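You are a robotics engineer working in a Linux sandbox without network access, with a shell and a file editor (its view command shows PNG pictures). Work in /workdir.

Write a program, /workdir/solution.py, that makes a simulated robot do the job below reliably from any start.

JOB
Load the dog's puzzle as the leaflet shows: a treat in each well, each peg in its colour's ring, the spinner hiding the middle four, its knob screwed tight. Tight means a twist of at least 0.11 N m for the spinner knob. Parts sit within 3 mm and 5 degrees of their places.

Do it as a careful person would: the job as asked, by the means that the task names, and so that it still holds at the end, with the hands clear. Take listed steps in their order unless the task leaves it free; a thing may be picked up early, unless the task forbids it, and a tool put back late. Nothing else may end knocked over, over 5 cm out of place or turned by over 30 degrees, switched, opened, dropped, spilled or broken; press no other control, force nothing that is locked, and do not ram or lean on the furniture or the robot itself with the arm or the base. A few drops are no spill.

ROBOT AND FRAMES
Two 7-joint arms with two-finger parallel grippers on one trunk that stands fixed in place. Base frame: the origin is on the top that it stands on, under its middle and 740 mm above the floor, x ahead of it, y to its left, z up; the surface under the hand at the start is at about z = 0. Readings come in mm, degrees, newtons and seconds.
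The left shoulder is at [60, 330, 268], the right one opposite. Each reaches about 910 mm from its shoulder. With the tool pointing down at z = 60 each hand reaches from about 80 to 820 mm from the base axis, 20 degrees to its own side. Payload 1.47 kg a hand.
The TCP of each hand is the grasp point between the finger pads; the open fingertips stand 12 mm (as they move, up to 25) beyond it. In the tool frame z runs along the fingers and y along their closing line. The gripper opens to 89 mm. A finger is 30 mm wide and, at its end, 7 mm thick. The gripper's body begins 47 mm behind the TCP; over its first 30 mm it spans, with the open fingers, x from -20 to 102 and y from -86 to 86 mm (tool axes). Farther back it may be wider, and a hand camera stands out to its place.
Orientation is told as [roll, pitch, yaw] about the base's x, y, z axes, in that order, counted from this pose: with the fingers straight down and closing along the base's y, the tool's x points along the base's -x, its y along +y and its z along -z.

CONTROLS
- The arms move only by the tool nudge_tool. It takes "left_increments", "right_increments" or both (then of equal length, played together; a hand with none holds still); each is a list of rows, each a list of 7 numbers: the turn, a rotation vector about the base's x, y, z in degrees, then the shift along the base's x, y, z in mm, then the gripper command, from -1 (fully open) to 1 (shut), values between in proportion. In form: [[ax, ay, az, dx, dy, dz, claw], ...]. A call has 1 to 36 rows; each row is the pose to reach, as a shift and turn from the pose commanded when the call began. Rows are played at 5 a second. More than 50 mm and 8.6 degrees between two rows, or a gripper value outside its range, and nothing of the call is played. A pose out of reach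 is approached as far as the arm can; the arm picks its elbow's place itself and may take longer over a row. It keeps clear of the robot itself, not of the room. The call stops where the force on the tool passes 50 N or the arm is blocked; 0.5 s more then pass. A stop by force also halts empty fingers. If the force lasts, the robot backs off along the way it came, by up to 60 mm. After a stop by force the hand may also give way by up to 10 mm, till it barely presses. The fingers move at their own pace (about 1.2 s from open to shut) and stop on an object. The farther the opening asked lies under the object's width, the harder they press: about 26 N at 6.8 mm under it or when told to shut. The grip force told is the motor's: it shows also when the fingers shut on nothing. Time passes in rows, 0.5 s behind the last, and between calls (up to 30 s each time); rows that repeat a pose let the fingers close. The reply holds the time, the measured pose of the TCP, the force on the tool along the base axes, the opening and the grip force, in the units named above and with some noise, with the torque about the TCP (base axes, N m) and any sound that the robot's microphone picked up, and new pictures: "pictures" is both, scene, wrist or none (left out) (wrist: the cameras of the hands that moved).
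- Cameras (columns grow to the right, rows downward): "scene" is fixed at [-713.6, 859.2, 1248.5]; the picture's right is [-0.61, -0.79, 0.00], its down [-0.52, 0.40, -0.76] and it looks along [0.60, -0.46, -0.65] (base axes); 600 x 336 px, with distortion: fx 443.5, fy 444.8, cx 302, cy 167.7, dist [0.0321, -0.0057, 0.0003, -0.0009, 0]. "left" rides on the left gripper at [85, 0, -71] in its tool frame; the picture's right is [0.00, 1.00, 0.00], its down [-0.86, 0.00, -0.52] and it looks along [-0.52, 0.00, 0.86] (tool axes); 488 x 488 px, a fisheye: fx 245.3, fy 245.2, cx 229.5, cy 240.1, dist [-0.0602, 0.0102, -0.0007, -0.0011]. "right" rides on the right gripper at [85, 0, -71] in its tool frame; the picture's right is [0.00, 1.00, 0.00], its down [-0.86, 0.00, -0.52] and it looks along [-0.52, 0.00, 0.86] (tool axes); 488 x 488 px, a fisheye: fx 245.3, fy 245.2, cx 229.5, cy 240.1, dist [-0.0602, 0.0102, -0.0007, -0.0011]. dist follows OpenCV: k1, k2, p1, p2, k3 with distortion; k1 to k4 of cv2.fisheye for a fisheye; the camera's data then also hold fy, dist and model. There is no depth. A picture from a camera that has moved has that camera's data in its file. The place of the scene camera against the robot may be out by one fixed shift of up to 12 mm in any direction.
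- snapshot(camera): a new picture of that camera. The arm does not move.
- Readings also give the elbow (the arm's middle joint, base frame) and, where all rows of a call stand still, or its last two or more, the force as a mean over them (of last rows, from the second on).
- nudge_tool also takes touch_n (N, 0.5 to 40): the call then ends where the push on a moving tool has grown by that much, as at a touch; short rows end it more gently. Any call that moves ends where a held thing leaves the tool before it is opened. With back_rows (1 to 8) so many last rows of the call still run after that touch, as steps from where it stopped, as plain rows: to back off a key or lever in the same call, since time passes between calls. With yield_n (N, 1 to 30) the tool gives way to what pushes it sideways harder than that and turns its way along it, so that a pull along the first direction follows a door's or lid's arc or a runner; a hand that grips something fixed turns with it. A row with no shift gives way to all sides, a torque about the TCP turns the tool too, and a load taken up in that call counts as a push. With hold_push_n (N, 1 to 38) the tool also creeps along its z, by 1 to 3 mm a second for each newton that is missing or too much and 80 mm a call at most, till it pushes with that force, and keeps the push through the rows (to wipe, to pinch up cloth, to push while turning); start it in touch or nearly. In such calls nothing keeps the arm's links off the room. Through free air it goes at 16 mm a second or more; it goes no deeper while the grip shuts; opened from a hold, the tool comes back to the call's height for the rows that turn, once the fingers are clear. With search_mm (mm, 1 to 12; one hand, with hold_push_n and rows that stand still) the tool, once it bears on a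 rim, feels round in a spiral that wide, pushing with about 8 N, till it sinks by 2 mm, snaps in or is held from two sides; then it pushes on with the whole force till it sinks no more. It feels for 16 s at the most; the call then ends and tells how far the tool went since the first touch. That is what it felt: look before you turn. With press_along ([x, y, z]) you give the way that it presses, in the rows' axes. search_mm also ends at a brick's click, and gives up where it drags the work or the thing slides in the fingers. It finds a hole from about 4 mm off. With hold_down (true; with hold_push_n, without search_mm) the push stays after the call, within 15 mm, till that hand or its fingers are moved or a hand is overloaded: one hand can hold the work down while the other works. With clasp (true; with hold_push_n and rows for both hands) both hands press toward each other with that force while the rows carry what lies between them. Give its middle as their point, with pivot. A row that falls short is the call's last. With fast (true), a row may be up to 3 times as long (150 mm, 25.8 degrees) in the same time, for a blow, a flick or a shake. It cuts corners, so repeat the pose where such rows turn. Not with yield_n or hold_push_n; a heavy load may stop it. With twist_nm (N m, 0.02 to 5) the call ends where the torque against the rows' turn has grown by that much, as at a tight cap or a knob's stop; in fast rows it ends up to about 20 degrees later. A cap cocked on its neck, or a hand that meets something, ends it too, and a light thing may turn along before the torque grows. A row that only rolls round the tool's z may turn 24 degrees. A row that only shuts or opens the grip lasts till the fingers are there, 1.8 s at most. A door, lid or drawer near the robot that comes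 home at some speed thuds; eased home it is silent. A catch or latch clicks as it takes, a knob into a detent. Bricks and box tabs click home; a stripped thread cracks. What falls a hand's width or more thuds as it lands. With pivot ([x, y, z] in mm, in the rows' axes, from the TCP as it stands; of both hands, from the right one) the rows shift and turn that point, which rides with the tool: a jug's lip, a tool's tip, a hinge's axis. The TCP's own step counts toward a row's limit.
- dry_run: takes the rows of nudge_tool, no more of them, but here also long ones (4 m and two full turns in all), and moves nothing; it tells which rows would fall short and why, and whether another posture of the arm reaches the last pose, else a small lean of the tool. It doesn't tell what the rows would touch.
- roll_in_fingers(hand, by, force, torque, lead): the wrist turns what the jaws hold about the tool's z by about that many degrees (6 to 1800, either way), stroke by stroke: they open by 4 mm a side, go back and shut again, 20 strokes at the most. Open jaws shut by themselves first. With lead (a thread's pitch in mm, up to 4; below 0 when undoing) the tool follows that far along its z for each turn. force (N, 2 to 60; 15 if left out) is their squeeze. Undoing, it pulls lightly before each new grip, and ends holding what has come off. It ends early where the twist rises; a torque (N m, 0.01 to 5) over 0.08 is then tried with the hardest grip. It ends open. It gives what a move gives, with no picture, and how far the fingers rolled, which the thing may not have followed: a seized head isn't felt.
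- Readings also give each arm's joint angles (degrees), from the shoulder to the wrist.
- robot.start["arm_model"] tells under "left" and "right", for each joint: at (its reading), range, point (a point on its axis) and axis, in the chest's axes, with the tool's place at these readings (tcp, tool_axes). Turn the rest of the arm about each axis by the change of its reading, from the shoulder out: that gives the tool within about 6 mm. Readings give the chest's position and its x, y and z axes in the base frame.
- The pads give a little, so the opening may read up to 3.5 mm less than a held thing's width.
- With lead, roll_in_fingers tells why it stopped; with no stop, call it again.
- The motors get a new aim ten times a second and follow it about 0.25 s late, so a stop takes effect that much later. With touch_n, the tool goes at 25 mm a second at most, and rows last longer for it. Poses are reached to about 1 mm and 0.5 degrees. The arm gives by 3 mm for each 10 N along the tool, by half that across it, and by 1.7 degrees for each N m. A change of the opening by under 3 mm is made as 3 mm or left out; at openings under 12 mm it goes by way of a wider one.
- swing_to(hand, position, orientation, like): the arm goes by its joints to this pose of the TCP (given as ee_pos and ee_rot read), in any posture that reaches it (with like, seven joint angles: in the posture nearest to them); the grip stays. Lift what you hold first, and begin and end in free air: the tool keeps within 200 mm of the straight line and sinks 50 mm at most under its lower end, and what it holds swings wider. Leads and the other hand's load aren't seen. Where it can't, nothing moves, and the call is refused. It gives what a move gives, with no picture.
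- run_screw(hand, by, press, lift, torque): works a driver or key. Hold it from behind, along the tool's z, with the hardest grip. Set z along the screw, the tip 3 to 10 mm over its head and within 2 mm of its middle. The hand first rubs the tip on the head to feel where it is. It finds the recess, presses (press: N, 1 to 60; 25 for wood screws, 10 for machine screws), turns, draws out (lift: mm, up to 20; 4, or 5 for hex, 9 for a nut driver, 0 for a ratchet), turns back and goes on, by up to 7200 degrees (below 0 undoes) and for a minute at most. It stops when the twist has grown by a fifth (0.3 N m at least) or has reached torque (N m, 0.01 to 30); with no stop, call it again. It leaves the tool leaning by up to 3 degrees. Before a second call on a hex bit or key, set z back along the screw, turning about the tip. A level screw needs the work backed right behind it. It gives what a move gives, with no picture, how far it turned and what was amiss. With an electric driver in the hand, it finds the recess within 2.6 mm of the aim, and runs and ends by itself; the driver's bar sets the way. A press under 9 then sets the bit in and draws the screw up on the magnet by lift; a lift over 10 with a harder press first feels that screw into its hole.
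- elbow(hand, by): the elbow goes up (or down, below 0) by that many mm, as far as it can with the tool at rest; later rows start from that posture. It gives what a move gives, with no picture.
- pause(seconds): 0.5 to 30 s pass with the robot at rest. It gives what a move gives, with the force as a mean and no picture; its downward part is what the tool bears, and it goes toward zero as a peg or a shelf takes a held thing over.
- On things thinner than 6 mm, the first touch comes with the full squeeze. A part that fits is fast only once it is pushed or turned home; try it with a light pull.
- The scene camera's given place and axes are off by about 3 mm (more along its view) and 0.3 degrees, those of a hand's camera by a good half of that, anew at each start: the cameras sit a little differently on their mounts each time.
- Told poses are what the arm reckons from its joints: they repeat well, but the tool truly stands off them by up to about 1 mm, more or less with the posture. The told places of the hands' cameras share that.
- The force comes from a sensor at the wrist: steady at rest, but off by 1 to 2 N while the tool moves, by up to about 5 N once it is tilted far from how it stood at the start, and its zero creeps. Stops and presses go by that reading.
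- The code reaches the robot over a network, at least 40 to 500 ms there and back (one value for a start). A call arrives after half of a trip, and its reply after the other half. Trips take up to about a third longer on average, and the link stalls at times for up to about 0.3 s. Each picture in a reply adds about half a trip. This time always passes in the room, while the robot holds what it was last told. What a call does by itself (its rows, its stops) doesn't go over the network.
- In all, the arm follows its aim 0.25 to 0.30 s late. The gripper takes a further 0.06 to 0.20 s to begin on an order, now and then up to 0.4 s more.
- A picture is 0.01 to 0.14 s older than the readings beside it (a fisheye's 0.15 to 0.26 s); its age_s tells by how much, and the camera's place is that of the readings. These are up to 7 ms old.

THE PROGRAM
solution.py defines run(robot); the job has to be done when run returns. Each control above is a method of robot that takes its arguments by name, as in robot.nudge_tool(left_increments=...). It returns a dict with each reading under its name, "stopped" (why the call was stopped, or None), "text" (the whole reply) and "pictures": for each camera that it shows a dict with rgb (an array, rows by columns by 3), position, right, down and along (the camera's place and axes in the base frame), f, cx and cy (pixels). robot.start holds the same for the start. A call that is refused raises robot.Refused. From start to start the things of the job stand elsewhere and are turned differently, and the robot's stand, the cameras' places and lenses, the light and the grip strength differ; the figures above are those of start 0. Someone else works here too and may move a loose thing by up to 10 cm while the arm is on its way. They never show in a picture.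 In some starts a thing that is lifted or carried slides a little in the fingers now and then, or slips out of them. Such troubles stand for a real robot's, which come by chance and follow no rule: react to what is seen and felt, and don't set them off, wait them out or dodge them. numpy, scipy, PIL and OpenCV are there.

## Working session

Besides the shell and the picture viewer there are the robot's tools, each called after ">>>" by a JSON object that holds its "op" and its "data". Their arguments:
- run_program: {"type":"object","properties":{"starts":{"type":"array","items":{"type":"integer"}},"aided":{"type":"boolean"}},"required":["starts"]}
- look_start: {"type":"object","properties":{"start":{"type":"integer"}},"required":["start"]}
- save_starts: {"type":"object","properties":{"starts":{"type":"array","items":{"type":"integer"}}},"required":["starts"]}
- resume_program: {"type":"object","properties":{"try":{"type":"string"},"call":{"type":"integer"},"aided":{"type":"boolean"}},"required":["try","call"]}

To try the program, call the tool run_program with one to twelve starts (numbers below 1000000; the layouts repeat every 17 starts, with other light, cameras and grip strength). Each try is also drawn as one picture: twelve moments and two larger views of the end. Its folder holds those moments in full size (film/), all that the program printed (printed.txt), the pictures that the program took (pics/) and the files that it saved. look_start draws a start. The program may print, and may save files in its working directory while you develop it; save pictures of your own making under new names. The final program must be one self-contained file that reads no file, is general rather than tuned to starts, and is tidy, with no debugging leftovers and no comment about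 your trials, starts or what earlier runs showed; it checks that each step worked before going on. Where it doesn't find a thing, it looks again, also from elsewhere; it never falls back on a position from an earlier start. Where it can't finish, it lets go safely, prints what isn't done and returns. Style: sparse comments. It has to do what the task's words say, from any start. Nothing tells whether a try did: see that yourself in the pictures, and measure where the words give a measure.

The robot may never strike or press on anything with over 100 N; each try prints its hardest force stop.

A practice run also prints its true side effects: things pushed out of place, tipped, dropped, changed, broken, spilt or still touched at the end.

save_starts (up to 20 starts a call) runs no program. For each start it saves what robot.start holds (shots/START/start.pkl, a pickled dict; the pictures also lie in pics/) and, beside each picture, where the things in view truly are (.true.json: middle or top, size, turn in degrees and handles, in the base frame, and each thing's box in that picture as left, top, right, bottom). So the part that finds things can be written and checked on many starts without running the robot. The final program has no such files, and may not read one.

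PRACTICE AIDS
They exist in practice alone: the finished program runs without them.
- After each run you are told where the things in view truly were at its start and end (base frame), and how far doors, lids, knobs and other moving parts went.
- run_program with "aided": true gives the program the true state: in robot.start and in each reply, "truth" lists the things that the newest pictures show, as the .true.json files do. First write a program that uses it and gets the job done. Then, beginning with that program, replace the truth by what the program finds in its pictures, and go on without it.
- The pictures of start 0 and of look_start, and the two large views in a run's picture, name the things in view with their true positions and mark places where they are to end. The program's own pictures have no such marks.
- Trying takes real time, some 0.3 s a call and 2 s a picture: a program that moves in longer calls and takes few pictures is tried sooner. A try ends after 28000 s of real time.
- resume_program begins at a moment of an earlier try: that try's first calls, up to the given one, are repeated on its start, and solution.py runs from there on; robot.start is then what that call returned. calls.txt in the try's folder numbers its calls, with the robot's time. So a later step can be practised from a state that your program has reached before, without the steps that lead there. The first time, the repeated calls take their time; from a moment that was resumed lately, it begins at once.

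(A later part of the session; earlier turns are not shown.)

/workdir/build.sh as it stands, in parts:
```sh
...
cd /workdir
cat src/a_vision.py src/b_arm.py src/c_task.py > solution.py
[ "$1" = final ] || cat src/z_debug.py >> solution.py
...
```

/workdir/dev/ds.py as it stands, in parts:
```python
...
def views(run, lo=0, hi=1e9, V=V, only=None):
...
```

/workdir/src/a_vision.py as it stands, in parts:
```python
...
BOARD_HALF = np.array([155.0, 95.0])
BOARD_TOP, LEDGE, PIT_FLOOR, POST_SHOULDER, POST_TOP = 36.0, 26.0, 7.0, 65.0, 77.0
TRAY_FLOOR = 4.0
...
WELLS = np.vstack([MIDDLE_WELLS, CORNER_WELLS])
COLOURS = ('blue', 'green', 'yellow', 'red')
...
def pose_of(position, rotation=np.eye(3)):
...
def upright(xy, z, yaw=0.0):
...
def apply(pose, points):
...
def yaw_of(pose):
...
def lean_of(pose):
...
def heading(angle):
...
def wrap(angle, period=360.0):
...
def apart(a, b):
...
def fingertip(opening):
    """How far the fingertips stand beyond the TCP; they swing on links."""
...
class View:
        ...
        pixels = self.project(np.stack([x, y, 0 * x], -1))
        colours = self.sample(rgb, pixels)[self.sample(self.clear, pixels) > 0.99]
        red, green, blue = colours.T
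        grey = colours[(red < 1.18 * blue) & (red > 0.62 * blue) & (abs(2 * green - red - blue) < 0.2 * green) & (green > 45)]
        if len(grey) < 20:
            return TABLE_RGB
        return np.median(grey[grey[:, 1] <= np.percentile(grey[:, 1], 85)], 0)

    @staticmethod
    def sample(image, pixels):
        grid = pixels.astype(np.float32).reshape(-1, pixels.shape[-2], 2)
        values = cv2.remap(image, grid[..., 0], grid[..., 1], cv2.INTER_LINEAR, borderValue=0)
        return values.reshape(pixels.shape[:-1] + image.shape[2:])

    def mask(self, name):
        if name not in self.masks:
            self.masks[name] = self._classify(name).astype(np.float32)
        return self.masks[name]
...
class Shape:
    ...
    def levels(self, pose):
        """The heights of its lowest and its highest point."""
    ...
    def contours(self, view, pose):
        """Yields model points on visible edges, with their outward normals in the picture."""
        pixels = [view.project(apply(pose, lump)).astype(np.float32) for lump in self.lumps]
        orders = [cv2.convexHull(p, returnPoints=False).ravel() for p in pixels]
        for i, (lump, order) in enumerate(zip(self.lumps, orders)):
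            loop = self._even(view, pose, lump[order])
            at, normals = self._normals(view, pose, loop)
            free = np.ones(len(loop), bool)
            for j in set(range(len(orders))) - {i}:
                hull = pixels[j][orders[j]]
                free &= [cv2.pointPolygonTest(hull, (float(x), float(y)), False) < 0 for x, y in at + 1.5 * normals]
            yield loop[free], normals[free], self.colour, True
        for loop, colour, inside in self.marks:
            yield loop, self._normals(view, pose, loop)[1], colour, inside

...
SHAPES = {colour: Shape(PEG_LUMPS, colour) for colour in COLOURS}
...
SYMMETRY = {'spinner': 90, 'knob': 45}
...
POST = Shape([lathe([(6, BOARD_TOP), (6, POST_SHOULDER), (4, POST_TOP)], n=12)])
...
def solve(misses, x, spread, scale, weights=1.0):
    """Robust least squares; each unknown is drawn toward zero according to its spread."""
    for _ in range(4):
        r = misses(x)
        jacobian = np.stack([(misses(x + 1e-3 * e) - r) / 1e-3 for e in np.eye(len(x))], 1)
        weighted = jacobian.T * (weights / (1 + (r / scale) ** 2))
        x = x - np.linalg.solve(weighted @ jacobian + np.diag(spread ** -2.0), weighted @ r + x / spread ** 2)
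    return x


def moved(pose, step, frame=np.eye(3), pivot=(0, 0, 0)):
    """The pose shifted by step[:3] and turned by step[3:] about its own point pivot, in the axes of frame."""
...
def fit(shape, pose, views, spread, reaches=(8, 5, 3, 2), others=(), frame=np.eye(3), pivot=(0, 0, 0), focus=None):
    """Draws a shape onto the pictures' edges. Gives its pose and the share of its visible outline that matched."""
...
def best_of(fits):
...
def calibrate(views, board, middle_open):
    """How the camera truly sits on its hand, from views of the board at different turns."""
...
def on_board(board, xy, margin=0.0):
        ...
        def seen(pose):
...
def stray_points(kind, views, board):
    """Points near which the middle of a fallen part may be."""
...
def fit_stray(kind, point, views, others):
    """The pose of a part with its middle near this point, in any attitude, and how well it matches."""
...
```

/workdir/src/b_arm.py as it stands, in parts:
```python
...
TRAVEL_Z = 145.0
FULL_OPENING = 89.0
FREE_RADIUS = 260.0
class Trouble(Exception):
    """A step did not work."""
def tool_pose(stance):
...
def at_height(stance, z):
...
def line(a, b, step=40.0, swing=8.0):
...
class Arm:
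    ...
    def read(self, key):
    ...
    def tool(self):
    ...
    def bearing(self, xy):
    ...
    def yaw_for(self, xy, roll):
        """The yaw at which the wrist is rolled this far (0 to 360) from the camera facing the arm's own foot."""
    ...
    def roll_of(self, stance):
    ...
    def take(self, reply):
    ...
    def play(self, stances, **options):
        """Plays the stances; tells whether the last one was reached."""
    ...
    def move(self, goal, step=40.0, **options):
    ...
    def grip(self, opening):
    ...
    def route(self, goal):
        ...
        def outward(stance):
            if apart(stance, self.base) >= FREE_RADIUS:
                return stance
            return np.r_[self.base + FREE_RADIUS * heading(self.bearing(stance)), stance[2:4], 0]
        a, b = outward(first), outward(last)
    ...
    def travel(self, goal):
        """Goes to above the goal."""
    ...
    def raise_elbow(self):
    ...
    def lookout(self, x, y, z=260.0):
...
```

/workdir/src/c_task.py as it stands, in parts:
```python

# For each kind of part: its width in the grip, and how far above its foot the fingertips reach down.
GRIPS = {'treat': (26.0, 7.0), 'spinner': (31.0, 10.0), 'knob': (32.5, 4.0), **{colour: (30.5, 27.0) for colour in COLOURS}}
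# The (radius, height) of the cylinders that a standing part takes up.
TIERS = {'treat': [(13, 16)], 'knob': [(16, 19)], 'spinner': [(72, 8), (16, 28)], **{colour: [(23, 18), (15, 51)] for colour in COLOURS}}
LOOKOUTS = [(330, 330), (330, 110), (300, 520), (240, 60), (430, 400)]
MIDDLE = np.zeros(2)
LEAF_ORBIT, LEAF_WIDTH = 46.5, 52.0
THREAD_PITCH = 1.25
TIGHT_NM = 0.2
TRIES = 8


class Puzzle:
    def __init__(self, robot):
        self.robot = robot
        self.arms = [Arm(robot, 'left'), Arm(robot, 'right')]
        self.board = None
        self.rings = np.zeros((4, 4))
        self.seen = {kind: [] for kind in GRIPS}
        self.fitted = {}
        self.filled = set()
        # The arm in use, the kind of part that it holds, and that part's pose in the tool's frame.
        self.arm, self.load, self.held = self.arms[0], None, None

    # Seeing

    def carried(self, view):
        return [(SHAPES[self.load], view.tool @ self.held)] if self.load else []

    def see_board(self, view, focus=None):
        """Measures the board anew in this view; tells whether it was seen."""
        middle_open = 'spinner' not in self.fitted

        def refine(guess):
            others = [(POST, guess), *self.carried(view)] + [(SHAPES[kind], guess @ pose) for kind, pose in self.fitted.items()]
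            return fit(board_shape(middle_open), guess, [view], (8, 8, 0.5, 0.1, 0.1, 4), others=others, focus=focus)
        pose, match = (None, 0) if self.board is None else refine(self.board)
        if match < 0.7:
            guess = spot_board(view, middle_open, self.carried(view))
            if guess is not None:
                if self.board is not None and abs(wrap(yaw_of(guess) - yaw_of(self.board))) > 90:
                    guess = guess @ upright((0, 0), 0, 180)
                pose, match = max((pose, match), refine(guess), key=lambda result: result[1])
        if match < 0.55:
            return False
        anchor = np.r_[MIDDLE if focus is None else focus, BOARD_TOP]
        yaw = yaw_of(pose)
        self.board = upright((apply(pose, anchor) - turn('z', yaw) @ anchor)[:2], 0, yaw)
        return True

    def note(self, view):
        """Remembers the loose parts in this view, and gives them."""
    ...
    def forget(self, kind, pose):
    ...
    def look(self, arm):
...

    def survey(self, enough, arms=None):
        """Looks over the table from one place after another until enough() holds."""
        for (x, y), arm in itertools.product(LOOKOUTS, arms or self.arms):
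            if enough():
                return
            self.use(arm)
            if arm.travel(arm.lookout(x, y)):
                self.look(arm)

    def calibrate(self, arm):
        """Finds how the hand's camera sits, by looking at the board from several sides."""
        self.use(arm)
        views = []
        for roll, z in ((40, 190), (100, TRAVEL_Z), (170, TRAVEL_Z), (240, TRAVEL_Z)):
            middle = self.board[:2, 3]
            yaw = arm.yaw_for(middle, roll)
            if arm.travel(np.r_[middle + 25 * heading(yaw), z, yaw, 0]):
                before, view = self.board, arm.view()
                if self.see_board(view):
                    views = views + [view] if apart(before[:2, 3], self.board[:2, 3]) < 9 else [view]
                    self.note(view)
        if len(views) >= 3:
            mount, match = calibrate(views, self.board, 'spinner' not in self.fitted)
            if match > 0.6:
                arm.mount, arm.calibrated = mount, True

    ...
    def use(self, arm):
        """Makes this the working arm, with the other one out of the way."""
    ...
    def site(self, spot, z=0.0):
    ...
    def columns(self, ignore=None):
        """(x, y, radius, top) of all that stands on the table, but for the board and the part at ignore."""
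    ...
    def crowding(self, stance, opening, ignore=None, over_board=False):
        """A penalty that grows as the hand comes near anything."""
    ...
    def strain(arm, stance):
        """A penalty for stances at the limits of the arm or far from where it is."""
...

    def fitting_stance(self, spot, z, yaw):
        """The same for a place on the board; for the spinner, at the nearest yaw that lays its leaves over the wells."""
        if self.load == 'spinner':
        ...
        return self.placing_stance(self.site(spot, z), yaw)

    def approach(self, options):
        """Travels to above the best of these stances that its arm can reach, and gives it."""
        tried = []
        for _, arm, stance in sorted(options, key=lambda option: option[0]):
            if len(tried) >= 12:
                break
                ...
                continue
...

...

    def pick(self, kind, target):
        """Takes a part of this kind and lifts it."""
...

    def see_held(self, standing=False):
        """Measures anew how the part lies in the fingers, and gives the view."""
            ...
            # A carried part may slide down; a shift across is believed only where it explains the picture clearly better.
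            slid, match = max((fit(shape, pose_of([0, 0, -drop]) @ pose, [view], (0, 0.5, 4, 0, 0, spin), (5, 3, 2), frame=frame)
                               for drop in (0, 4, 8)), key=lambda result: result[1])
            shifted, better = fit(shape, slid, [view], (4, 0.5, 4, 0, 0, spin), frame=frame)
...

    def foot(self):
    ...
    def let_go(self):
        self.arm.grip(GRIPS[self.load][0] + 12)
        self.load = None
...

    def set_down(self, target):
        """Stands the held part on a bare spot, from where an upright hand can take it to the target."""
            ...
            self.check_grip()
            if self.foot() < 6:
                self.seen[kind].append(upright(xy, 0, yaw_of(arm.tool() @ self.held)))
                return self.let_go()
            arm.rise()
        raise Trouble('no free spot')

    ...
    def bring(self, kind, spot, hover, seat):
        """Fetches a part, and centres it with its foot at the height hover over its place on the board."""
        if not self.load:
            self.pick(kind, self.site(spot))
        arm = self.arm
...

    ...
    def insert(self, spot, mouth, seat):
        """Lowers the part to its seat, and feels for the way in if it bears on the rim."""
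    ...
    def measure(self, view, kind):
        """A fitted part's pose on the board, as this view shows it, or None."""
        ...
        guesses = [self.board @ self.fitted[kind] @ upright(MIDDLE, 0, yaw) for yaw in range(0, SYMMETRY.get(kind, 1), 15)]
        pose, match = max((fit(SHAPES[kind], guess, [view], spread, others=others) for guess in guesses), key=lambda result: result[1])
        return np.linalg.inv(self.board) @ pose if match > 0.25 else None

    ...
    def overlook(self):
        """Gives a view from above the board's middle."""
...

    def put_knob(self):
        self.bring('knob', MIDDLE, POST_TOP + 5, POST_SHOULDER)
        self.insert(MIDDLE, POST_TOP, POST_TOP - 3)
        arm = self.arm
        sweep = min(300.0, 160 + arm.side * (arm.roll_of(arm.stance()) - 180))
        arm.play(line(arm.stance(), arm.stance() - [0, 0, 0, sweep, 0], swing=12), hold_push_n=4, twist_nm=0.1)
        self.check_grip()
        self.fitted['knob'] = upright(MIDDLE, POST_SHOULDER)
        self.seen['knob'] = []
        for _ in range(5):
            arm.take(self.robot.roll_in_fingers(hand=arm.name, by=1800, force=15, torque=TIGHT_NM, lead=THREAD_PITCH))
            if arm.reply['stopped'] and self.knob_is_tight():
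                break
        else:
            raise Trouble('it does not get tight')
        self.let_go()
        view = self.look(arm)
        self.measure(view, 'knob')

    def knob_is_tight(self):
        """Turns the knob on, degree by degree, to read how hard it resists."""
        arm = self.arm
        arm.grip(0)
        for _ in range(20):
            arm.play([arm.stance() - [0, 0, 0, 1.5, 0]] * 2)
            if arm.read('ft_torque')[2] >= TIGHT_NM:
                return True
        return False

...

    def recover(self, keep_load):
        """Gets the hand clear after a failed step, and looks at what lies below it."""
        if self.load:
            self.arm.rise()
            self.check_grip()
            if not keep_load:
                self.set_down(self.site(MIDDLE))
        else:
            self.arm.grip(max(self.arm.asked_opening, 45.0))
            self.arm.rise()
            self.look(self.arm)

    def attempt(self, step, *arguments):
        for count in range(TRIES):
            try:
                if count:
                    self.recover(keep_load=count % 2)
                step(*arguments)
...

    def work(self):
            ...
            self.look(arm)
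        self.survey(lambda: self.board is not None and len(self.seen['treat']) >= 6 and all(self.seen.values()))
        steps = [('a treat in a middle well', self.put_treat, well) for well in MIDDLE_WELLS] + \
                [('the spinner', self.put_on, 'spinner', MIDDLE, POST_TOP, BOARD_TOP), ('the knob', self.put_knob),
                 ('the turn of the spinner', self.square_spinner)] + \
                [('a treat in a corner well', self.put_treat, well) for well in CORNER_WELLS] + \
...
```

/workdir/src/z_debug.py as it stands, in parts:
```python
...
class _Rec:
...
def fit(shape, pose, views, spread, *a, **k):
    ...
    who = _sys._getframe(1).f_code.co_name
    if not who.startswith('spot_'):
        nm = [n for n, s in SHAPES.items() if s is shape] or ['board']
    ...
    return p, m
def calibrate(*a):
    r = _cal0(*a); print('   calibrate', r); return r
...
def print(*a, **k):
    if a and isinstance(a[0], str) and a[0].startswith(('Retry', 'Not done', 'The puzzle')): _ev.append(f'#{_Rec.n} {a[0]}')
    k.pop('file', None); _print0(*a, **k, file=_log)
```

```bash
cd /workdir; cp -r src src_v3; python3 - <<'E'
import re
p='src/c_task.py'; s=open(p).read()
def rep(a,b,cnt=1):
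    global s
    assert s.count(a)==cnt,(a,s.count(a))
    s=s.replace(a,b)
def between(a,b,new):
    global s
    i=s.index(a); j=s.index(b,i)
    s=s[:i]+new+s[j:]

between("# For each kind of part: its width","# The (radius","""# For each kind of part: its width, the height of the band that is gripped, and how far the fingertips reach past that.
GRIPS = {'treat': (26.0, 8.0, 1.0), 'spinner': (31.0, 19.0, 9.0), 'knob': (32.5, 9.0, 5.0),
         **{colour: (30.5, 41.5, 14.5) for colour in COLOURS}}
""")
rep("MIDDLE = np.zeros(2)\n","SEARCH_GRID = list(itertools.product((320, 470, 160), (0, 160, -160, 320, -320, 500, -500)))\nMIDDLE = np.zeros(2)\nTILT_RANGE = (-55.0, 30.0)\n")
rep("THREAD_PITCH = 1.25\n","THREAD_PITCH, SCREWING_Z = 1.25, 96.5\n")
rep("""TRIES = 8

""",'''TRIES = 8


def by_faces(held):
    """Tells whether a part that lies so in the tool's frame has its axis along the fingers' closing line."""
    return abs(held[1, 2]) > 0.7


def grip_width(kind, held):
    return SHAPES[kind].height if by_faces(held) else GRIPS[kind][0]


def righting_tilt(held):
    """The tilt of the hand at which that part is upright."""
    return 0.0 if by_faces(held) else np.degrees(np.arctan2(-held[0, 2], -held[2, 2]))

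''')
between("        # The arm in use,","\n    # Seeing","""        self.failures = []
        # The kind of part being worked on, and its pose if it has been found fallen.
        self.kind, self.stray = 'treat', None
        # The arm in use, the kind of part that it holds, and that part's pose in the tool's frame.
        self.arm, self.load, self.held = self.arms[0], None, None
""")
between("    def survey(self","    def calibrate(self",'''    def survey(self, enough, arms=None, z=260.0):
        """Looks over the table from one place after another until enough() holds."""
        for (x, y), arm in itertools.product(LOOKOUTS, arms or self.arms):
            if enough():
                return
            self.use(arm)
            if arm.travel(arm.lookout(x, y, z)):
                self.look(arm)

    def examine(self, xy):
        """Looks at a place from three sides for a fallen part of the kind being worked on."""
        arm = min(self.arms, key=lambda a: abs(apart(xy, a.base) - 430) + 90 * (a is not self.arm))
        if not arm.calibrated:
            self.calibrate(arm)
        self.use(arm)
        arm.raise_elbow()
        xy = np.array([min(xy[0], 490), xy[1]])
        xy = arm.base + np.clip(apart(xy, arm.base), FREE_RADIUS + 10, 600) * heading(arm.bearing(xy))
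        arm.asked_opening, views = FULL_OPENING, []
        rolls = np.array([50, 170, 290]) + 10 * (len(self.failures) % 3)
        for roll in rolls if arm.roll_of(arm.stance()) < 180 else rolls[::-1]:
            if arm.travel(np.r_[xy, TRAVEL_Z, arm.yaw_for(xy, roll), 0]):
                views.append(self.look(arm))
        known = [apply(pose, [0, 0, 8]) for pose in self.seen['treat']] + [self.site(well, PIT_FLOOR + 8) for well in self.filled]
        if len(views) > 1 and (self.kind != 'treat' or len(known) != len(WELLS)):
            self.stray = find_stray(self.kind, views, self.board, self.on_the_board(self.board), known)

''')
rep("""    def see_board(self, view""","""    def on_the_board(self, board):
        return [(POST, board)] + [(SHAPES[kind], board @ pose) for kind, pose in self.fitted.items()]

    def see_board(self, view""")
rep("others = [(POST, guess), *self.carried(view)] + [(SHAPES[kind], guess @ pose) for kind, pose in self.fitted.items()]","others = self.carried(view) + self.on_the_board(guess)")
rep("pose, match = max((pose, match), refine(guess), key=lambda result: result[1])","pose, match = best_of([(pose, match), refine(guess)])")

between("    @staticmethod\n    def grasp_stance","    def fitting_stance",'''    def in_pit(self, pose):
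        """Tells whether a treat at this pose stands on edge, down in a well."""
        middle = apply(pose, [0, 0, 8])
        return lean_of(pose) > 45 and middle[2] < LEDGE and on_board(self.board, middle)

    def grasp_stance(self, kind, pose, yaw, tilt):
        """The stance for taking a part, at the nearest yaw that suits it."""
        (_, band, depth), lean = GRIPS[kind], lean_of(pose)
        point = apply(pose, [0, 0, band])
        ground = max(SHAPES[kind].levels(pose)[0] + LEAF_TOP * (kind == 'spinner'), BOARD_TOP * on_board(self.board, point))
        if 6 < lean < 174:
            period = 90 if kind in ('treat', 'knob') and 60 < lean < 120 else 180
            yaw += wrap(np.degrees(np.arctan2(pose[1, 2], pose[0, 2])) - yaw, period)
            depth = depth if lean < 45 else 8.0
        elif kind in SYMMETRY:
            # Each pad meets two lobes of the knob, or a flat of the spinner's hub.
            yaw += wrap(yaw_of(pose) + 22.5 - yaw, 45)
        if self.in_pit(pose):
            # Only the corners of the tilted fingers fit into a well.
            ground, depth = LEDGE, 15.0
        elif ground < BOARD_TOP and not on_board(self.board, point):
            local = apply(np.linalg.inv(self.board), point)[:2]
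            away = self.board[:2, :2] @ (local - np.clip(local, -BOARD_HALF, BOARD_HALF))
            point[:2] += heading(yaw) * (heading(yaw) @ away) * max(0, 20 / np.linalg.norm(away) - 1)
        along = tool_pose([0, 0, 0, yaw, tilt])[:3, 2]
        tips = point + depth * along
        tips[2] = max(tips[2], ground + 2 + 14 * abs(np.sin(np.radians(tilt))))
        return np.r_[tips - along * fingertip(GRIPS[kind][0]), yaw, tilt]

    def grasps(self, kind, pose, target):
        """(penalty, arm, stance) for the ways to take a part."""
        xy, options = apply(pose, [0, 0, GRIPS[kind][1]])[:2], []
        for arm in self.arms:
            # Near its own foot an arm has to lean the hand, with the camera outward.
            radius = min(apart(xy, arm.base), apart(target, arm.base) + 30)
            lean = 0.0 if radius > 222 else min(4 + (222 - radius) * 0.19, 27.0)
            detour = 25 * (apart(target, arm.base) > 690) + 10 * (not arm.calibrated) + 0.3 * lean + \\
                0.1 * max(0, -arm.side * xy[1] - 120) + 10 * (kind == 'knob' and lean > 0)
            rolls, tilts = range(20, 341, 10) if lean == 0 else range(165, 196, 15), [lean]
            if lean_of(pose) > 6:
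                rolls, tilts = range(45, 360, 90), [-45] if self.in_pit(pose) else range(-50, 31, 10)
            for roll, tilt in itertools.product(rolls, tilts):
                stance = self.grasp_stance(kind, pose, arm.yaw_for(xy, roll), tilt)
                held = np.linalg.inv(tool_pose(stance)) @ pose
                penalty = detour + self.strain(arm, stance) + \\
                    self.crowding(stance, grip_width(kind, held) + 16, pose[:2, 3], on_board(self.board, xy))
                if lean_of(pose) > 6:
                    righting = righting_tilt(held)
                    penalty += 0.6 * abs(righting - np.clip(righting, *TILT_RANGE)) + (1 if kind == 'spinner' else 0.1) * abs(righting) + \\
                        (40 + 0.2 * abs(tilt) if by_faces(held) else 999 * self.in_pit(pose))
                options.append((penalty, arm, stance))
        return sorted(options, key=lambda option: option[0])

    def placing_stance(self, point, yaw):
        """The stance at which the held part has its foot at this point, and is as upright as the wrist allows."""
        tilt = np.clip(righting_tilt(self.held), *TILT_RANGE)
        return np.r_[point - tool_pose([0, 0, 0, yaw, tilt])[:3, :3] @ self.held[:3, 3], yaw, tilt]

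''')
between("        tried = []\n        for _, arm, stance in sorted","            self.use(arm)\n            arm.raise_elbow()",'''        def alike(arm, stance, others, angle):
            return sum(a is arm and apart(s, stance) < 40 and np.abs(s[3:] - stance[3:]).max() < angle for a, s in others)
        tried = []
        for _, arm, stance in sorted(options, key=lambda option: option[0] + 15 * alike(*option[1:], self.failures, 30)):
            if len(tried) >= 12 or alike(arm, stance, tried, 19):
                continue
            tried.append((arm, stance))
''')

between("    def pick(self, kind","    def see_held(",'''    def find(self, kind):
        """The pose of a loose part of this kind; a fallen one comes first."""
        self.kind = kind
        self.survey(lambda: self.stray is not None or self.seen[kind])
        for xy in SEARCH_GRID:
            if self.stray is None and not self.seen[kind]:
                self.examine(xy)
        if self.stray is not None:
            return self.stray
        if not self.seen[kind]:
            raise Trouble('not found')
        if kind == 'treat':
            return max(self.seen[kind], key=lambda p: min(apart(p[:2, 3], arm.base) for arm in self.arms) + 99 * p[2, 3])
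        return self.seen[kind][-1]

    def hover_over(self, kind, pose, target):
        """Brings an open hand over the part, following it if it was moved. Gives its pose, the stance for it and the view."""
        for _ in range(4):
            options = self.grasps(kind, pose, target)
            if not options[0][1].calibrated:
                self.calibrate(options[0][1])
            for arm in self.arms:
                arm.asked_opening = GRIPS[kind][0] + 24
            self.forget(kind, pose)
            stance = self.approach(options)
            view = self.arm.view()
            found = self.note(view)[kind]
            if pose is self.stray:
                return pose, stance, view
            if not found:
                raise Trouble('not where it was')
            expected, pose = pose, min(found, key=lambda p: apart(p[:2, 3], pose[:2, 3]))
            if apart(expected[:2, 3], pose[:2, 3]) < 15:
                return pose, self.grasp_stance(kind, pose, *stance[3:]), view
        raise Trouble('it keeps moving')

    def pick(self, kind, target):
        """Takes a part of this kind and lifts it."""
        pose, stance, far = self.hover_over(kind, self.find(kind), target)
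        arm, shape, fallen = self.arm, SHAPES[kind], pose is self.stray
        self.stray = None
        tips = apply(tool_pose(stance), [(x, 0, fingertip(GRIPS[kind][0])) for x in (-14, 14)])[:, 2].min()
        rise = max(apply(pose, shape.lumps[-1])[:, 2].max(), BOARD_TOP * self.in_pit(pose)) + 12 - tips
        if not (arm.move(at_height(stance, max(stance[2] + rise, 90))) and arm.move(at_height(stance, stance[2] + rise), 5, touch_n=6)):
            raise Trouble('the hand met something')
        near = arm.view()
        self.forget(kind, pose)
        if kind == 'treat' and not fallen:
            pose = fit(shape, pose, [far, near], (5, 5, 5, 0, 0, 0))[0]
            pose[2, 3] = min((0.0, TRAY_FLOOR, BOARD_TOP), key=lambda z: abs(z - pose[2, 3]))
        spread = (1, 1, 0, 0, 0, 2) if fallen else (5, 5, 0, 0, 0, 20 * (kind in SYMMETRY))
        pose, match = fit(shape, pose, [near], spread, (3, 2) if fallen else (8, 5, 3, 2))
        if match < (0.25 if fallen else 0.5):
            raise Trouble('not where it was')
        stance = self.grasp_stance(kind, pose, *stance[3:])
        above = at_height(stance, stance[2] + rise - 4)
        arm.asked_opening = grip_width(kind, np.linalg.inv(tool_pose(stance)) @ pose) + (7 if self.in_pit(pose) else 14)
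        arm.play(line(arm.stance(), above, 5) + [above] * 4 * fallen + line(above, stance, 5), touch_n=5)
        if arm.stance()[2] > stance[2] + 2.5:
            raise Trouble('the fingers met something')
        arm.grip(0)
        self.load, self.held = kind, np.linalg.inv(arm.tool()) @ pose
        self.held[1, 3] -= apply(self.held, [0, 0, GRIPS[kind][1]])[1]
        self.askew = lean_of(pose) > 6
        self.see_held(standing=True)
        arm.rise()
        self.check_grip()

    def fetch(self, kind, target):
        """Takes a part, and takes it anew until it is held squarely by a hand that reaches the target."""
        for _ in range(5):
            if not self.load:
                self.pick(kind, target)
            if not (self.askew or apart(target, self.arm.base) > 700 or kind == 'knob' and lean_of(self.held) < 177):
                return
            self.set_down(target)
        raise Trouble('no good grip')

    def check_grip(self):
        if self.load and abs(self.arm.read('opening') - grip_width(self.load, self.held) + 1.7) > 5:
            self.load = None
            raise Trouble('it is not in the fingers')

''')
rep("self.arm, self.load, self.held = self.arms[0], None, None","self.arm, self.load, self.held = self.arms[0], None, None\n        self.askew = False")
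rep("""slid, match = max((fit(shape, pose_of([0, 0, -drop]) @ pose, [view], (0, 0.5, 4, 0, 0, spin), (5, 3, 2), frame=frame)
                               for drop in (0, 4, 8)), key=lambda result: result[1])""","""slid, match = best_of(fit(shape, pose_of([0, 0, -drop]) @ pose, [view], (0, 0.5, 4, 0, 0, spin), (5, 3, 2), frame=frame)
                                  for drop in (0, 4, 8))""")
rep("self.arm.grip(GRIPS[self.load][0] + 12)","self.arm.grip(grip_width(self.load, self.held) + 12)")
rep("""            if self.foot() < 6:
                self.seen[kind].append(upright(xy, 0, yaw_of(arm.tool() @ self.held)))
                return self.let_go()
            arm.rise()
""","""            pose = arm.tool() @ self.held
            if SHAPES[kind].levels(pose)[0] < (10 if self.askew else 6):
                self.let_go()
                if self.askew:
                    return self.examine(xy)
                return self.seen[kind].append(upright(xy, 0, yaw_of(pose)))
            arm.rise()
""")
between("        if not self.load:\n            self.pick(kind, self.site(spot))","        for _ in range(4):\n            point, options","""        self.fetch(kind, self.site(spot))
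        arm = self.arm
""")
rep("pose, match = max((fit(SHAPES[kind], guess, [view], spread, others=others) for guess in guesses), key=lambda result: result[1])","pose, match = best_of(fit(SHAPES[kind], guess, [view], spread, others=others) for guess in guesses)")

between("    def put_knob(self)","    def knob_is_tight",'''    def put_knob(self):
        if 'knob' in self.fitted:
            self.overlook()
            self.arm.grip(GRIPS['knob'][0] + 14)
        else:
            self.bring('knob', MIDDLE, POST_TOP + 5, POST_SHOULDER)
            self.insert(MIDDLE, POST_TOP, POST_TOP - 3)
            self.load, self.seen['knob'], self.fitted['knob'] = None, [], upright(MIDDLE, POST_SHOULDER)
            stance = self.arm.stance()
            sweep = min(300.0, 160 + self.arm.side * (self.arm.roll_of(stance) - 180))
            self.arm.play(line(stance, stance - [0, 0, 0, sweep, 0], swing=12), hold_push_n=4, twist_nm=0.1)
        arm = self.arm
        for _ in range(5):
            if arm.read('opening') > GRIPS['knob'][0] + 5:
                arm.move(np.r_[self.site(MIDDLE, SCREWING_Z), arm.stance()[3], 0], 5, touch_n=6)
            if arm.read('opening') < 20:
                del self.fitted['knob']
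                raise Trouble('it is not in the fingers')
            arm.take(self.robot.roll_in_fingers(hand=arm.name, by=1800, force=15, torque=TIGHT_NM, lead=THREAD_PITCH))
            if arm.reply['stopped'] and self.knob_is_tight():
                break
        else:
            raise Trouble('it does not get tight')
        arm.grip(GRIPS['knob'][0] + 12)
        arm.rise()
        self.measure(self.look(arm), 'knob')

''')
between("    def recover(self","    def attempt(self",'''    def recover(self, keep_load):
        """Gets the hand clear after a failed step, and looks for the part if it is no longer held."""
        arm = self.arm
        self.failures.append((arm, arm.stance()))
        if self.load:
            arm.rise()
            self.check_grip()
            if not keep_load:
                self.set_down(self.site(MIDDLE))
            return
        arm.grip(max(arm.asked_opening, arm.read('opening') + 12))
        arm.rise()
        if self.kind not in self.fitted:
            self.stray = None
            self.examine(arm.stance()[:2])

''')
rep("""        self.survey(lambda: self.board is not None and len(self.seen['treat']) >= 6 and all(self.seen.values()))
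""","""        self.survey(lambda: self.board is not None and len(self.seen['treat']) >= 6 and all(self.seen.values()))
        for z in (190.0, 330.0):
            self.survey(lambda: self.board is not None, z=z)
""")
rep("LEAF_ORBIT, LEAF_WIDTH = 46.5, 52.0","LEAF_ORBIT, LEAF_WIDTH, LEAF_TOP = 46.5, 52.0, 7.4")
open(p,'w').write(s)

p='src/b_arm.py'; s=open(p).read()
rep("""            if apart(stance, self.base) >= FREE_RADIUS:
                return stance
""","""            if apart(stance, self.base) >= FREE_RADIUS:
                return np.r_[stance[:4], max(stance[4], 0)]
""")
open(p,'w').write(s)

p='src/a_vision.py'; s=open(p).read()
rep("""        for loop, colour, inside in self.marks:
            yield""","""        facing = (view.eye - apply(pose, [0, 0, self.height])) @ pose[:3, 2] > 15
        for loop, colour, inside in self.marks if facing else ():
            yield""")
s+='''

def find_stray(kind, views, board, others, known):
    """The pose of a fallen part, away from the known points, or None."""
    points = [point for point in stray_points(kind, views, board) if all(apart(point, other) > 12 for other in known)]
    fits = [fit_stray(kind, point, views, others) for point in points[:8]]
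    pose, match = best_of([(None, 0)] + fits)
    if match < 0.75:
        return None
    if lean_of(pose) < 6:
        pose = upright(pose[:2, 3], pose[2, 3], yaw_of(pose))
    return pose
'''
open(p,'w').write(s)
E
./build.sh; python3 -m pyflakes solution.py 2>&1 | head
```

```text
python3.13: No module named pyflakes
```

```bash
cd /workdir; cat > src/x_drop.py <<'E'


# ---- practice harness: the program itself lets parts go, to exercise the recovery
import random as _rnd
_PLAN = PLAN
_grasps0, _align0, _ex0, _work0 = Puzzle.grasps, Puzzle.align, Puzzle.examine, Puzzle.work
def _next(self, kind):
    return _PLAN[0][1] if _PLAN and _PLAN[0][0] == ('peg' if kind in COLOURS else kind) else None
def _grasps(self, kind, pose, target):
    opts = _grasps0(self, kind, pose, target)
    if (_next(self, kind) or '').startswith('side') and lean_of(pose) < 6:
        opts = [(p + self.crowding(s2, 45, pose[:2, 3]), a, s2) for p, a, s in opts for s2 in [self.grasp_stance(kind, pose, s[3], 30)]]
    return sorted(opts, key=lambda o: o[0])
def _align(self, spot, z):
    mode = _next(self, self.load)
    if mode is None or mode == 'none':
        if mode: _PLAN.pop(0)
        return _align0(self, spot, z)
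    _PLAN.pop(0)
    a = self.arm; how, where = mode.split('-')
    for _ in range(999):
        loc = np.array([_rnd.uniform(-230, 230), _rnd.uniform(-170, 170)])
        if where == 'pit': loc = np.array(spot, float)
        xy = self.site(loc)[:2]
        ob = on_board(self.board, xy, -15); off = not on_board(self.board, xy, 16)
        far = all(apart(xy, c[:2]) > c[2] + 50 for c in self.columns())
        if where == 'pit' or far and 300 < apart(xy, a.base) < 560 and 150 < xy[0] < 470 and \
                {'board': ob and min(apart(loc, w) for w in WELLS) > 33, 'table': off and not on_board(self.board, xy, 60), 'wall': off and on_board(self.board, xy, 19),
                 'any': True}[where]: break
    floor = 36 if where in ('board', 'pit') else 0
    tilt = -55 if how in ('side', 'tilt') else a.stance()[4]
    def st(roll):
        yaw = a.yaw_for(xy, roll); R = tool_pose([0, 0, 0, yaw, tilt]); P = R @ self.held
        mid = apply(P, [0, 0, 8]); low = SHAPES[self.load].levels(P)[0]
        return np.r_[xy - mid[:2], (floor + 4 - low) if how == 'side' else 140, yaw, tilt]
    ss = [st(r) for r in range(20, 341, 20)]
    s = self.approach([(self.strain(a, s) + self.crowding(s, 45, None, floor > 0) + _rnd.random() * 5, a, s) for s in ss])
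    a.move(s, 5, touch_n=4)
    w = a.asked_opening; a.grip(50); a.rise(); a.grip(0)
    print(f'Retrying: HARNESS let {self.load} go, {mode} at {xy.round()}')
    self.check_grip()
def _examine(self, xy):
    _ex0(self, xy)
    name = {'treat': 'treat', 'knob': 'knob', 'spinner': 'clover'}.get(self.kind, 'peg')
    tr = next((R['truth'] for _, _, R in self.robot.log[::-1] if isinstance(R, dict) and 'truth' in R), [])
    tr = tr['things'] if isinstance(tr, dict) else tr
    odd = [(t['centre'], t['tilt']) for t in tr if name in t['name'] and (t['tilt'] > 3 or t['centre'][2] not in (12, 15))and apart(t['centre'], xy) < 220]
    s = self.stray
    print(f"Retrying: EXAMINED {self.kind} stray", None if s is None else (apply(s, [0, 0, SHAPES[self.kind].height / 2]).round(1), round(lean_of(s))), 'truth', odd)
Puzzle.grasps, Puzzle.align, Puzzle.examine = _grasps, _align, _examine
def _work(self):
    _rnd.seed(int(abs(self.robot.start['left_ee_pos'][0]) * 10) + SEED)
    if SKIP_TREATS: self.put_treat = lambda well: None
    if ONLY_TREATS: self.put_on = self.put_knob = self.square_spinner = self.put_peg = lambda *a: None
    return _work0(self)
Puzzle.work = _work
E
cat > bdrop.sh <<'E'
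#!/bin/bash
# usage: bdrop.sh 'python settings'
cd /workdir
( cat src/a_vision.py src/b_arm.py src/c_task.py; echo; echo "SEED=0; SKIP_TREATS=ONLY_TREATS=False; $1"; cat src/x_drop.py src/z_debug.py ) > solution.py
python3 -c "import ast;ast.parse(open('solution.py').read())"
E
chmod +x bdrop.sh
python3 - <<'E'
p='/workdir/src/z_debug.py'; s=open(p).read()
s=s.replace("if not who.startswith('spot_'):","if who == '<genexpr>': who = _sys._getframe(3).f_code.co_name\n    if not who.startswith(('spot_', 'fit_stray')):")
s=s.replace("_ev.append(f'#{_Rec.n} {a[0]}')","_ev.append(f'#{_Rec.n} ' + ' '.join(map(str, a)))")
s=s.replace("def calibrate(*a):","""_fs0 = fit_stray
def fit_stray(kind, point, views, others):
    p, m = _fs0(kind, point, views, others)
    print(f'   stray {kind} from {point} mid {apply(p, [0, 0, SHAPES[kind].height / 2])} lean {lean_of(p):.0f} low {SHAPES[kind].levels(p)[0]:.1f} m{m:.2f}')
    return p, m
def calibrate(*a):""")
open(p,'w').write(s)
E
./bdrop.sh "ONLY_TREATS=True; PLAN=[('treat',m) for m in 'side-table none side-pit none side-board none side-wall none tilt-any none side-pit none tilt-table none tilt-board'.split()]"
```

```text
(no output)
```

>>> {"op": "run_program", "data": {"starts": [2,3], "aided": true}}

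```text
start 2: the program ran to its end; ended at 765 s after 415 calls; force stops 0; side effects: none; picture: runs/013_start2/film.png
truly, at the start (base frame, mm): dog puzzle board middle [234.0, -97.0, 39.0], turned 15.0 degrees; dog treat middle [202.0, 306.0, 12.0], turned -82.0 degrees; dog treat middle [205.0, 251.0, 12.0], turned -82.0 degrees; dog treat middle [217.0, 194.0, 12.0], turned -82.0 degrees; dog treat middle [221.0, 135.0, 12.0], turned -82.0 degrees; dog treat middle [259.0, 312.0, 12.0], turned -82.0 degrees; dog treat middle [263.0, 257.0, 12.0], turned -82.0 degrees; dog treat middle [273.0, 203.0, 12.0], turned -82.0 degrees; dog treat middle [279.0, 145.0, 12.0], turned -82.0 degrees; puzzle peg middle [533.0, -415.0, 26.0], turned 173.0 degrees; puzzle peg middle [267.0, -352.0, 26.0], turned -4.0 degrees; puzzle peg middle [450.0, -321.0, 26.0], turned 91.0 degrees; puzzle peg middle [487.0, -192.0, 26.0], turned -50.0 degrees; clover spinner middle [464.0, 210.0, 14.0], turned -131.0 degrees; spinner knob middle [199.0, -305.0, 10.0], turned 91.0 degrees; leaflet middle [686.0, -109.0, 133.0], turned -89.0 degrees
truly, at the end (base frame, mm): dog puzzle board middle [234.0, -97.0, 39.0], turned 15.0 degrees; dog treat middle [139.0, -179.0, 21.0], turned 179.0 degrees; dog treat middle [113.0, -76.0, 16.0], turned -53.0 degrees; dog treat middle [273.0, -120.0, 16.0], turned 141.0 degrees; dog treat middle [195.0, -77.0, 16.0], turned -61.0 degrees; dog treat middle [337.0, -24.0, 36.0], turned 1.0 degrees; dog treat middle [331.0, -17.0, 16.0], turned -74.0 degrees; dog treat middle [211.0, -137.0, 16.0], turned -125.0 degrees; dog treat middle [258.0, -56.0, 16.0], turned 160.0 degrees; puzzle peg middle [533.0, -415.0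, 26.0], turned 173.0 degrees; puzzle peg middle [267.0, -352.0, 26.0], turned -4.0 degrees; puzzle peg middle [450.0, -321.0, 26.0], turned 91.0 degrees; puzzle peg middle [487.0, -192.0, 26.0], turned -50.0 degrees; clover spinner middle [464.0, 210.0, 14.0], turned -131.0 degrees; spinner knob middle [199.0, -305.0, 10.0], turned 91.0 degrees; treat tin middle [244.0, 222.0, 5.0], turned -81.0 degrees
 -17.0, 16.0], 180), ([211.0, -137.0, 16.0], 0), ([258.0, -56.0, 16.0], 0)]
#330 Retrying: HARNESS let treat go, side-pit at [ 138. -175.]
#330 Retrying: it is not in the fingers
#337 Retrying: EXAMINED treat stray None truth [([139.0, -179.0, 21.0], 39), ([113.0, -76.0, 16.0], 0), ([273.0, -120.0, 16.0], 0), ([195.0, -77.0, 16.0], 0), ([211.0, -137.0, 16.0], 0), ([258.0, -56.0, 16.0], 0)]
#340 Retrying: not where it was
#347 Retrying: EXAMINED treat stray None truth [([113.0, -76.0, 16.0], 0), ([273.0, -120.0, 16.0], 0), ([195.0, -77.0, 16.0], 0), ([337.0, -24.0, 36.0], 90), ([331.0, -17.0, 16.0], 180), ([211.0, -137.0, 16.0], 0), ([258.0, -56.0, 16.0], 0)]
#350 Retrying: not where it was
#357 Retrying: EXAMINED treat stray None truth [([273.0, -120.0, 16.0], 0), ([195.0, -77.0, 16.0], 0), ([337.0, -24.0, 36.0], 90), ([331.0, -17.0, 16.0], 180), ([211.0, -137.0, 16.0], 0), ([258.0, -56.0, 16.0], 0)]
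#360 Retrying: not where it was
#367 Retrying: EXAMINED treat stray None truth [([139.0, -179.0, 21.0], 39), ([113.0, -76.0, 16.0], 0), ([273.0, -120.0, 16.0], 0), ([195.0, -77.0, 16.0], 0), ([337.0, -24.0, 36.0], 90), ([331.0, -17.0, 16.0], 180), ([211.0, -137.0, 16.0], 0), ([258.0, -56.0, 16.0], 0)]
#371 Retrying: not where it was
#378 Retrying: EXAMINED treat stray None truth [([113.0, -76.0, 16.0], 0), ([273.0, -120.0, 16.0], 0), ([195.0, -77.0, 16.0], 0), ([337.0, -24.0, 36.0], 90), ([331.0, -17.0, 16.0], 180), ([211.0, -137.0, 16.0], 0), ([258.0, -56.0, 16.0], 0)]
#381 Retrying: not where it was
#388 Retrying: EXAMINED treat stray None truth [([273.0, -120.0, 16.0], 0), ([195.0, -77.0, 16.0], 0), ([337.0, -24.0, 36.0], 90), ([331.0, -17.0, 16.0], 180), ([211.0, -137.0, 16.0], 0), ([258.0, -56.0, 16.0], 0)]
#391 Retrying: not where it was
#398 Retrying: EXAMINED treat stray None truth [([139.0, -179.0, 21.0], 39), ([113.0, -76.0, 16.0], 0), ([273.0, -120.0, 16.0], 0), ([195.0, -77.0, 16.0], 0), ([337.0, -24.0, 36.0], 90), ([331.0, -17.0, 16.0], 180), ([211.0, -137.0, 16.0], 0), ([258.0, -56.0, 16.0], 0)]
#401 Retrying: not where it was
#408 Retrying: EXAMINED treat stray (array([499.9, 219.1,  13.4]), 30) truth [([113.0, -76.0, 16.0], 0), ([273.0, -120.0, 16.0], 0), ([195.0, -77.0, 16.0], 0), ([337.0, -24.0, 36.0], 90), ([331.0, -17.0, 16.0], 180), ([211.0, -137.0, 16.0], 0), ([258.0, -56.0, 16.0], 0)]
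#414 Retrying: not where it was
#415 Not done: a treat in a corner well, the blue peg, the green peg, the yellow peg, the red peg, the turn of the spinner

start 3: the program ran to its end; ended at 1026 s after 554 calls; force stops 0; side effects: none; picture: runs/013_start3/film.png
truly, at the start (base frame, mm): dog puzzle board middle [270.0, -77.0, 39.0], turned 16.0 degrees; dog treat middle [294.0, 360.0, 12.0], turned -92.0 degrees; dog treat middle [288.0, 305.0, 12.0], turned -92.0 degrees; dog treat middle [289.0, 247.0, 12.0], turned -92.0 degrees; dog treat middle [283.0, 188.0, 12.0], turned -92.0 degrees; dog treat middle [352.0, 356.0, 12.0], turned -92.0 degrees; dog treat middle [346.0, 301.0, 12.0], turned -92.0 degrees; dog treat middle [347.0, 245.0, 12.0], turned -92.0 degrees; dog treat middle [342.0, 187.0, 12.0], turned -92.0 degrees; puzzle peg middle [450.0, -262.0, 26.0], turned 14.0 degrees; puzzle peg middle [526.0, -256.0, 26.0], turned 127.0 degrees; puzzle peg middle [363.0, -270.0, 26.0], turned 96.0 degrees; puzzle peg middle [225.0, -348.0, 26.0], turned 124.0 degrees; clover spinner middle [487.0, 225.0, 14.0], turned -169.0 degrees; spinner knob middle [465.0, -328.0, 10.0], turned -70.0 degrees; leaflet middle [684.0, -65.0, 133.0], turned -90.0 degrees
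truly, at the end (base frame, mm): dog puzzle board middle [270.0, -77.0, 39.0], turned 16.0 degrees; dog treat middle [181.0, -157.0, 20.0], turned -55.0 degrees; dog treat middle [182.0, -168.0, 39.0], turned 42.0 degrees; dog treat middle [364.0, 4.0, 16.0], turned -118.0 degrees; dog treat middle [231.0, -57.0, 21.0], turned 146.0 degrees; dog treat middle [310.0, -99.0, 16.0], turned 12.0 degrees; dog treat middle [294.0, -37.0, 16.0], turned -93.0 degrees; dog treat middle [248.0, -118.0, 16.0], turned 76.0 degrees; puzzle peg middle [450.0, -262.0, 26.0], turned 14.0 degrees; puzzle peg middle [526.0, -256.0, 26.0], turned 127.0 degrees; puzzle peg middle [363.0, -270.0, 26.0], turned 96.0 degrees; puzzle peg middle [225.0, -348.0, 26.0], turned 124.0 degrees; clover spinner middle [487.0, 225.0, 14.0], turned -169.0 degrees; spinner knob middle [465.0, -328.0, 10.0], turned -70.0 degrees; treat tin middle [318.0, 273.0, 5.0], turned -92.0 degrees; dog lead middle [695.0, 426.0, 11.0], turned -75.0 degrees
157.0, 20.0], 90), ([182.0, -168.0, 39.0], 30), ([148.0, -58.0, 16.0], 0), ([231.0, -57.0, 21.0], 40), ([310.0, -99.0, 16.0], 0), ([294.0, -37.0, 16.0], 180), ([248.0, -118.0, 16.0], 0)]
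#428 Retrying: not where it was
#437 Retrying: EXAMINED treat stray None truth [([181.0, -157.0, 20.0], 90), ([182.0, -168.0, 39.0], 30), ([148.0, -58.0, 16.0], 0), ([231.0, -57.0, 21.0], 40), ([310.0, -99.0, 16.0], 0), ([294.0, -37.0, 16.0], 180), ([248.0, -118.0, 16.0], 0)]
#446 Retrying: not where it was
#453 Retrying: EXAMINED treat stray None truth [([181.0, -157.0, 20.0], 90), ([182.0, -168.0, 39.0], 30), ([148.0, -58.0, 16.0], 0), ([231.0, -57.0, 21.0], 40), ([310.0, -99.0, 16.0], 0), ([294.0, -37.0, 16.0], 180), ([248.0, -118.0, 16.0], 0)]
#461 Retrying: not where it was
#471 Retrying: EXAMINED treat stray None truth [([181.0, -157.0, 20.0], 90), ([182.0, -168.0, 39.0], 30), ([148.0, -58.0, 16.0], 0), ([231.0, -57.0, 21.0], 40), ([310.0, -99.0, 16.0], 0), ([294.0, -37.0, 16.0], 180), ([248.0, -118.0, 16.0], 0)]
#477 Retrying: not where it was
#485 Retrying: EXAMINED treat stray (array([407.1,  46.2,   4.5]), 40) truth [([181.0, -157.0, 20.0], 90), ([182.0, -168.0, 39.0], 30), ([148.0, -58.0, 16.0], 0), ([231.0, -57.0, 21.0], 40), ([310.0, -99.0, 16.0], 0), ([294.0, -37.0, 16.0], 180), ([248.0, -118.0, 16.0], 0)]
#491 Retrying: not where it was
#499 Retrying: EXAMINED treat stray None truth [([364.0, 4.0, 16.0], 0), ([231.0, -57.0, 21.0], 40), ([310.0, -99.0, 16.0], 0), ([294.0, -37.0, 16.0], 180)]
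#511 Retrying: not where it was
#519 Retrying: EXAMINED treat stray None truth [([181.0, -157.0, 20.0], 90), ([182.0, -168.0, 39.0], 30), ([148.0, -58.0, 16.0], 0), ([231.0, -57.0, 21.0], 40), ([310.0, -99.0, 16.0], 0), ([294.0, -37.0, 16.0], 180), ([248.0, -118.0, 16.0], 0)]
#525 Retrying: not where it was
#533 Retrying: EXAMINED treat stray None truth [([181.0, -157.0, 20.0], 90), ([182.0, -168.0, 39.0], 30), ([148.0, -58.0, 16.0], 0), ([231.0, -57.0, 21.0], 40), ([310.0, -99.0, 16.0], 0), ([294.0, -37.0, 16.0], 180), ([248.0, -118.0, 16.0], 0)]
#539 Retrying: not where it was
#547 Retrying: EXAMINED treat stray None truth [([181.0, -157.0, 20.0], 90), ([182.0, -168.0, 39.0], 30), ([148.0, -58.0, 16.0], 0), ([231.0, -57.0, 21.0], 40), ([310.0, -99.0, 16.0], 0), ([294.0, -37.0, 16.0], 180), ([248.0, -118.0, 16.0], 0)]
#553 Retrying: not where it was
#554 Not done: a treat in a corner well, the blue peg, the green peg, the yellow peg, the red peg, the turn of the spinner
```

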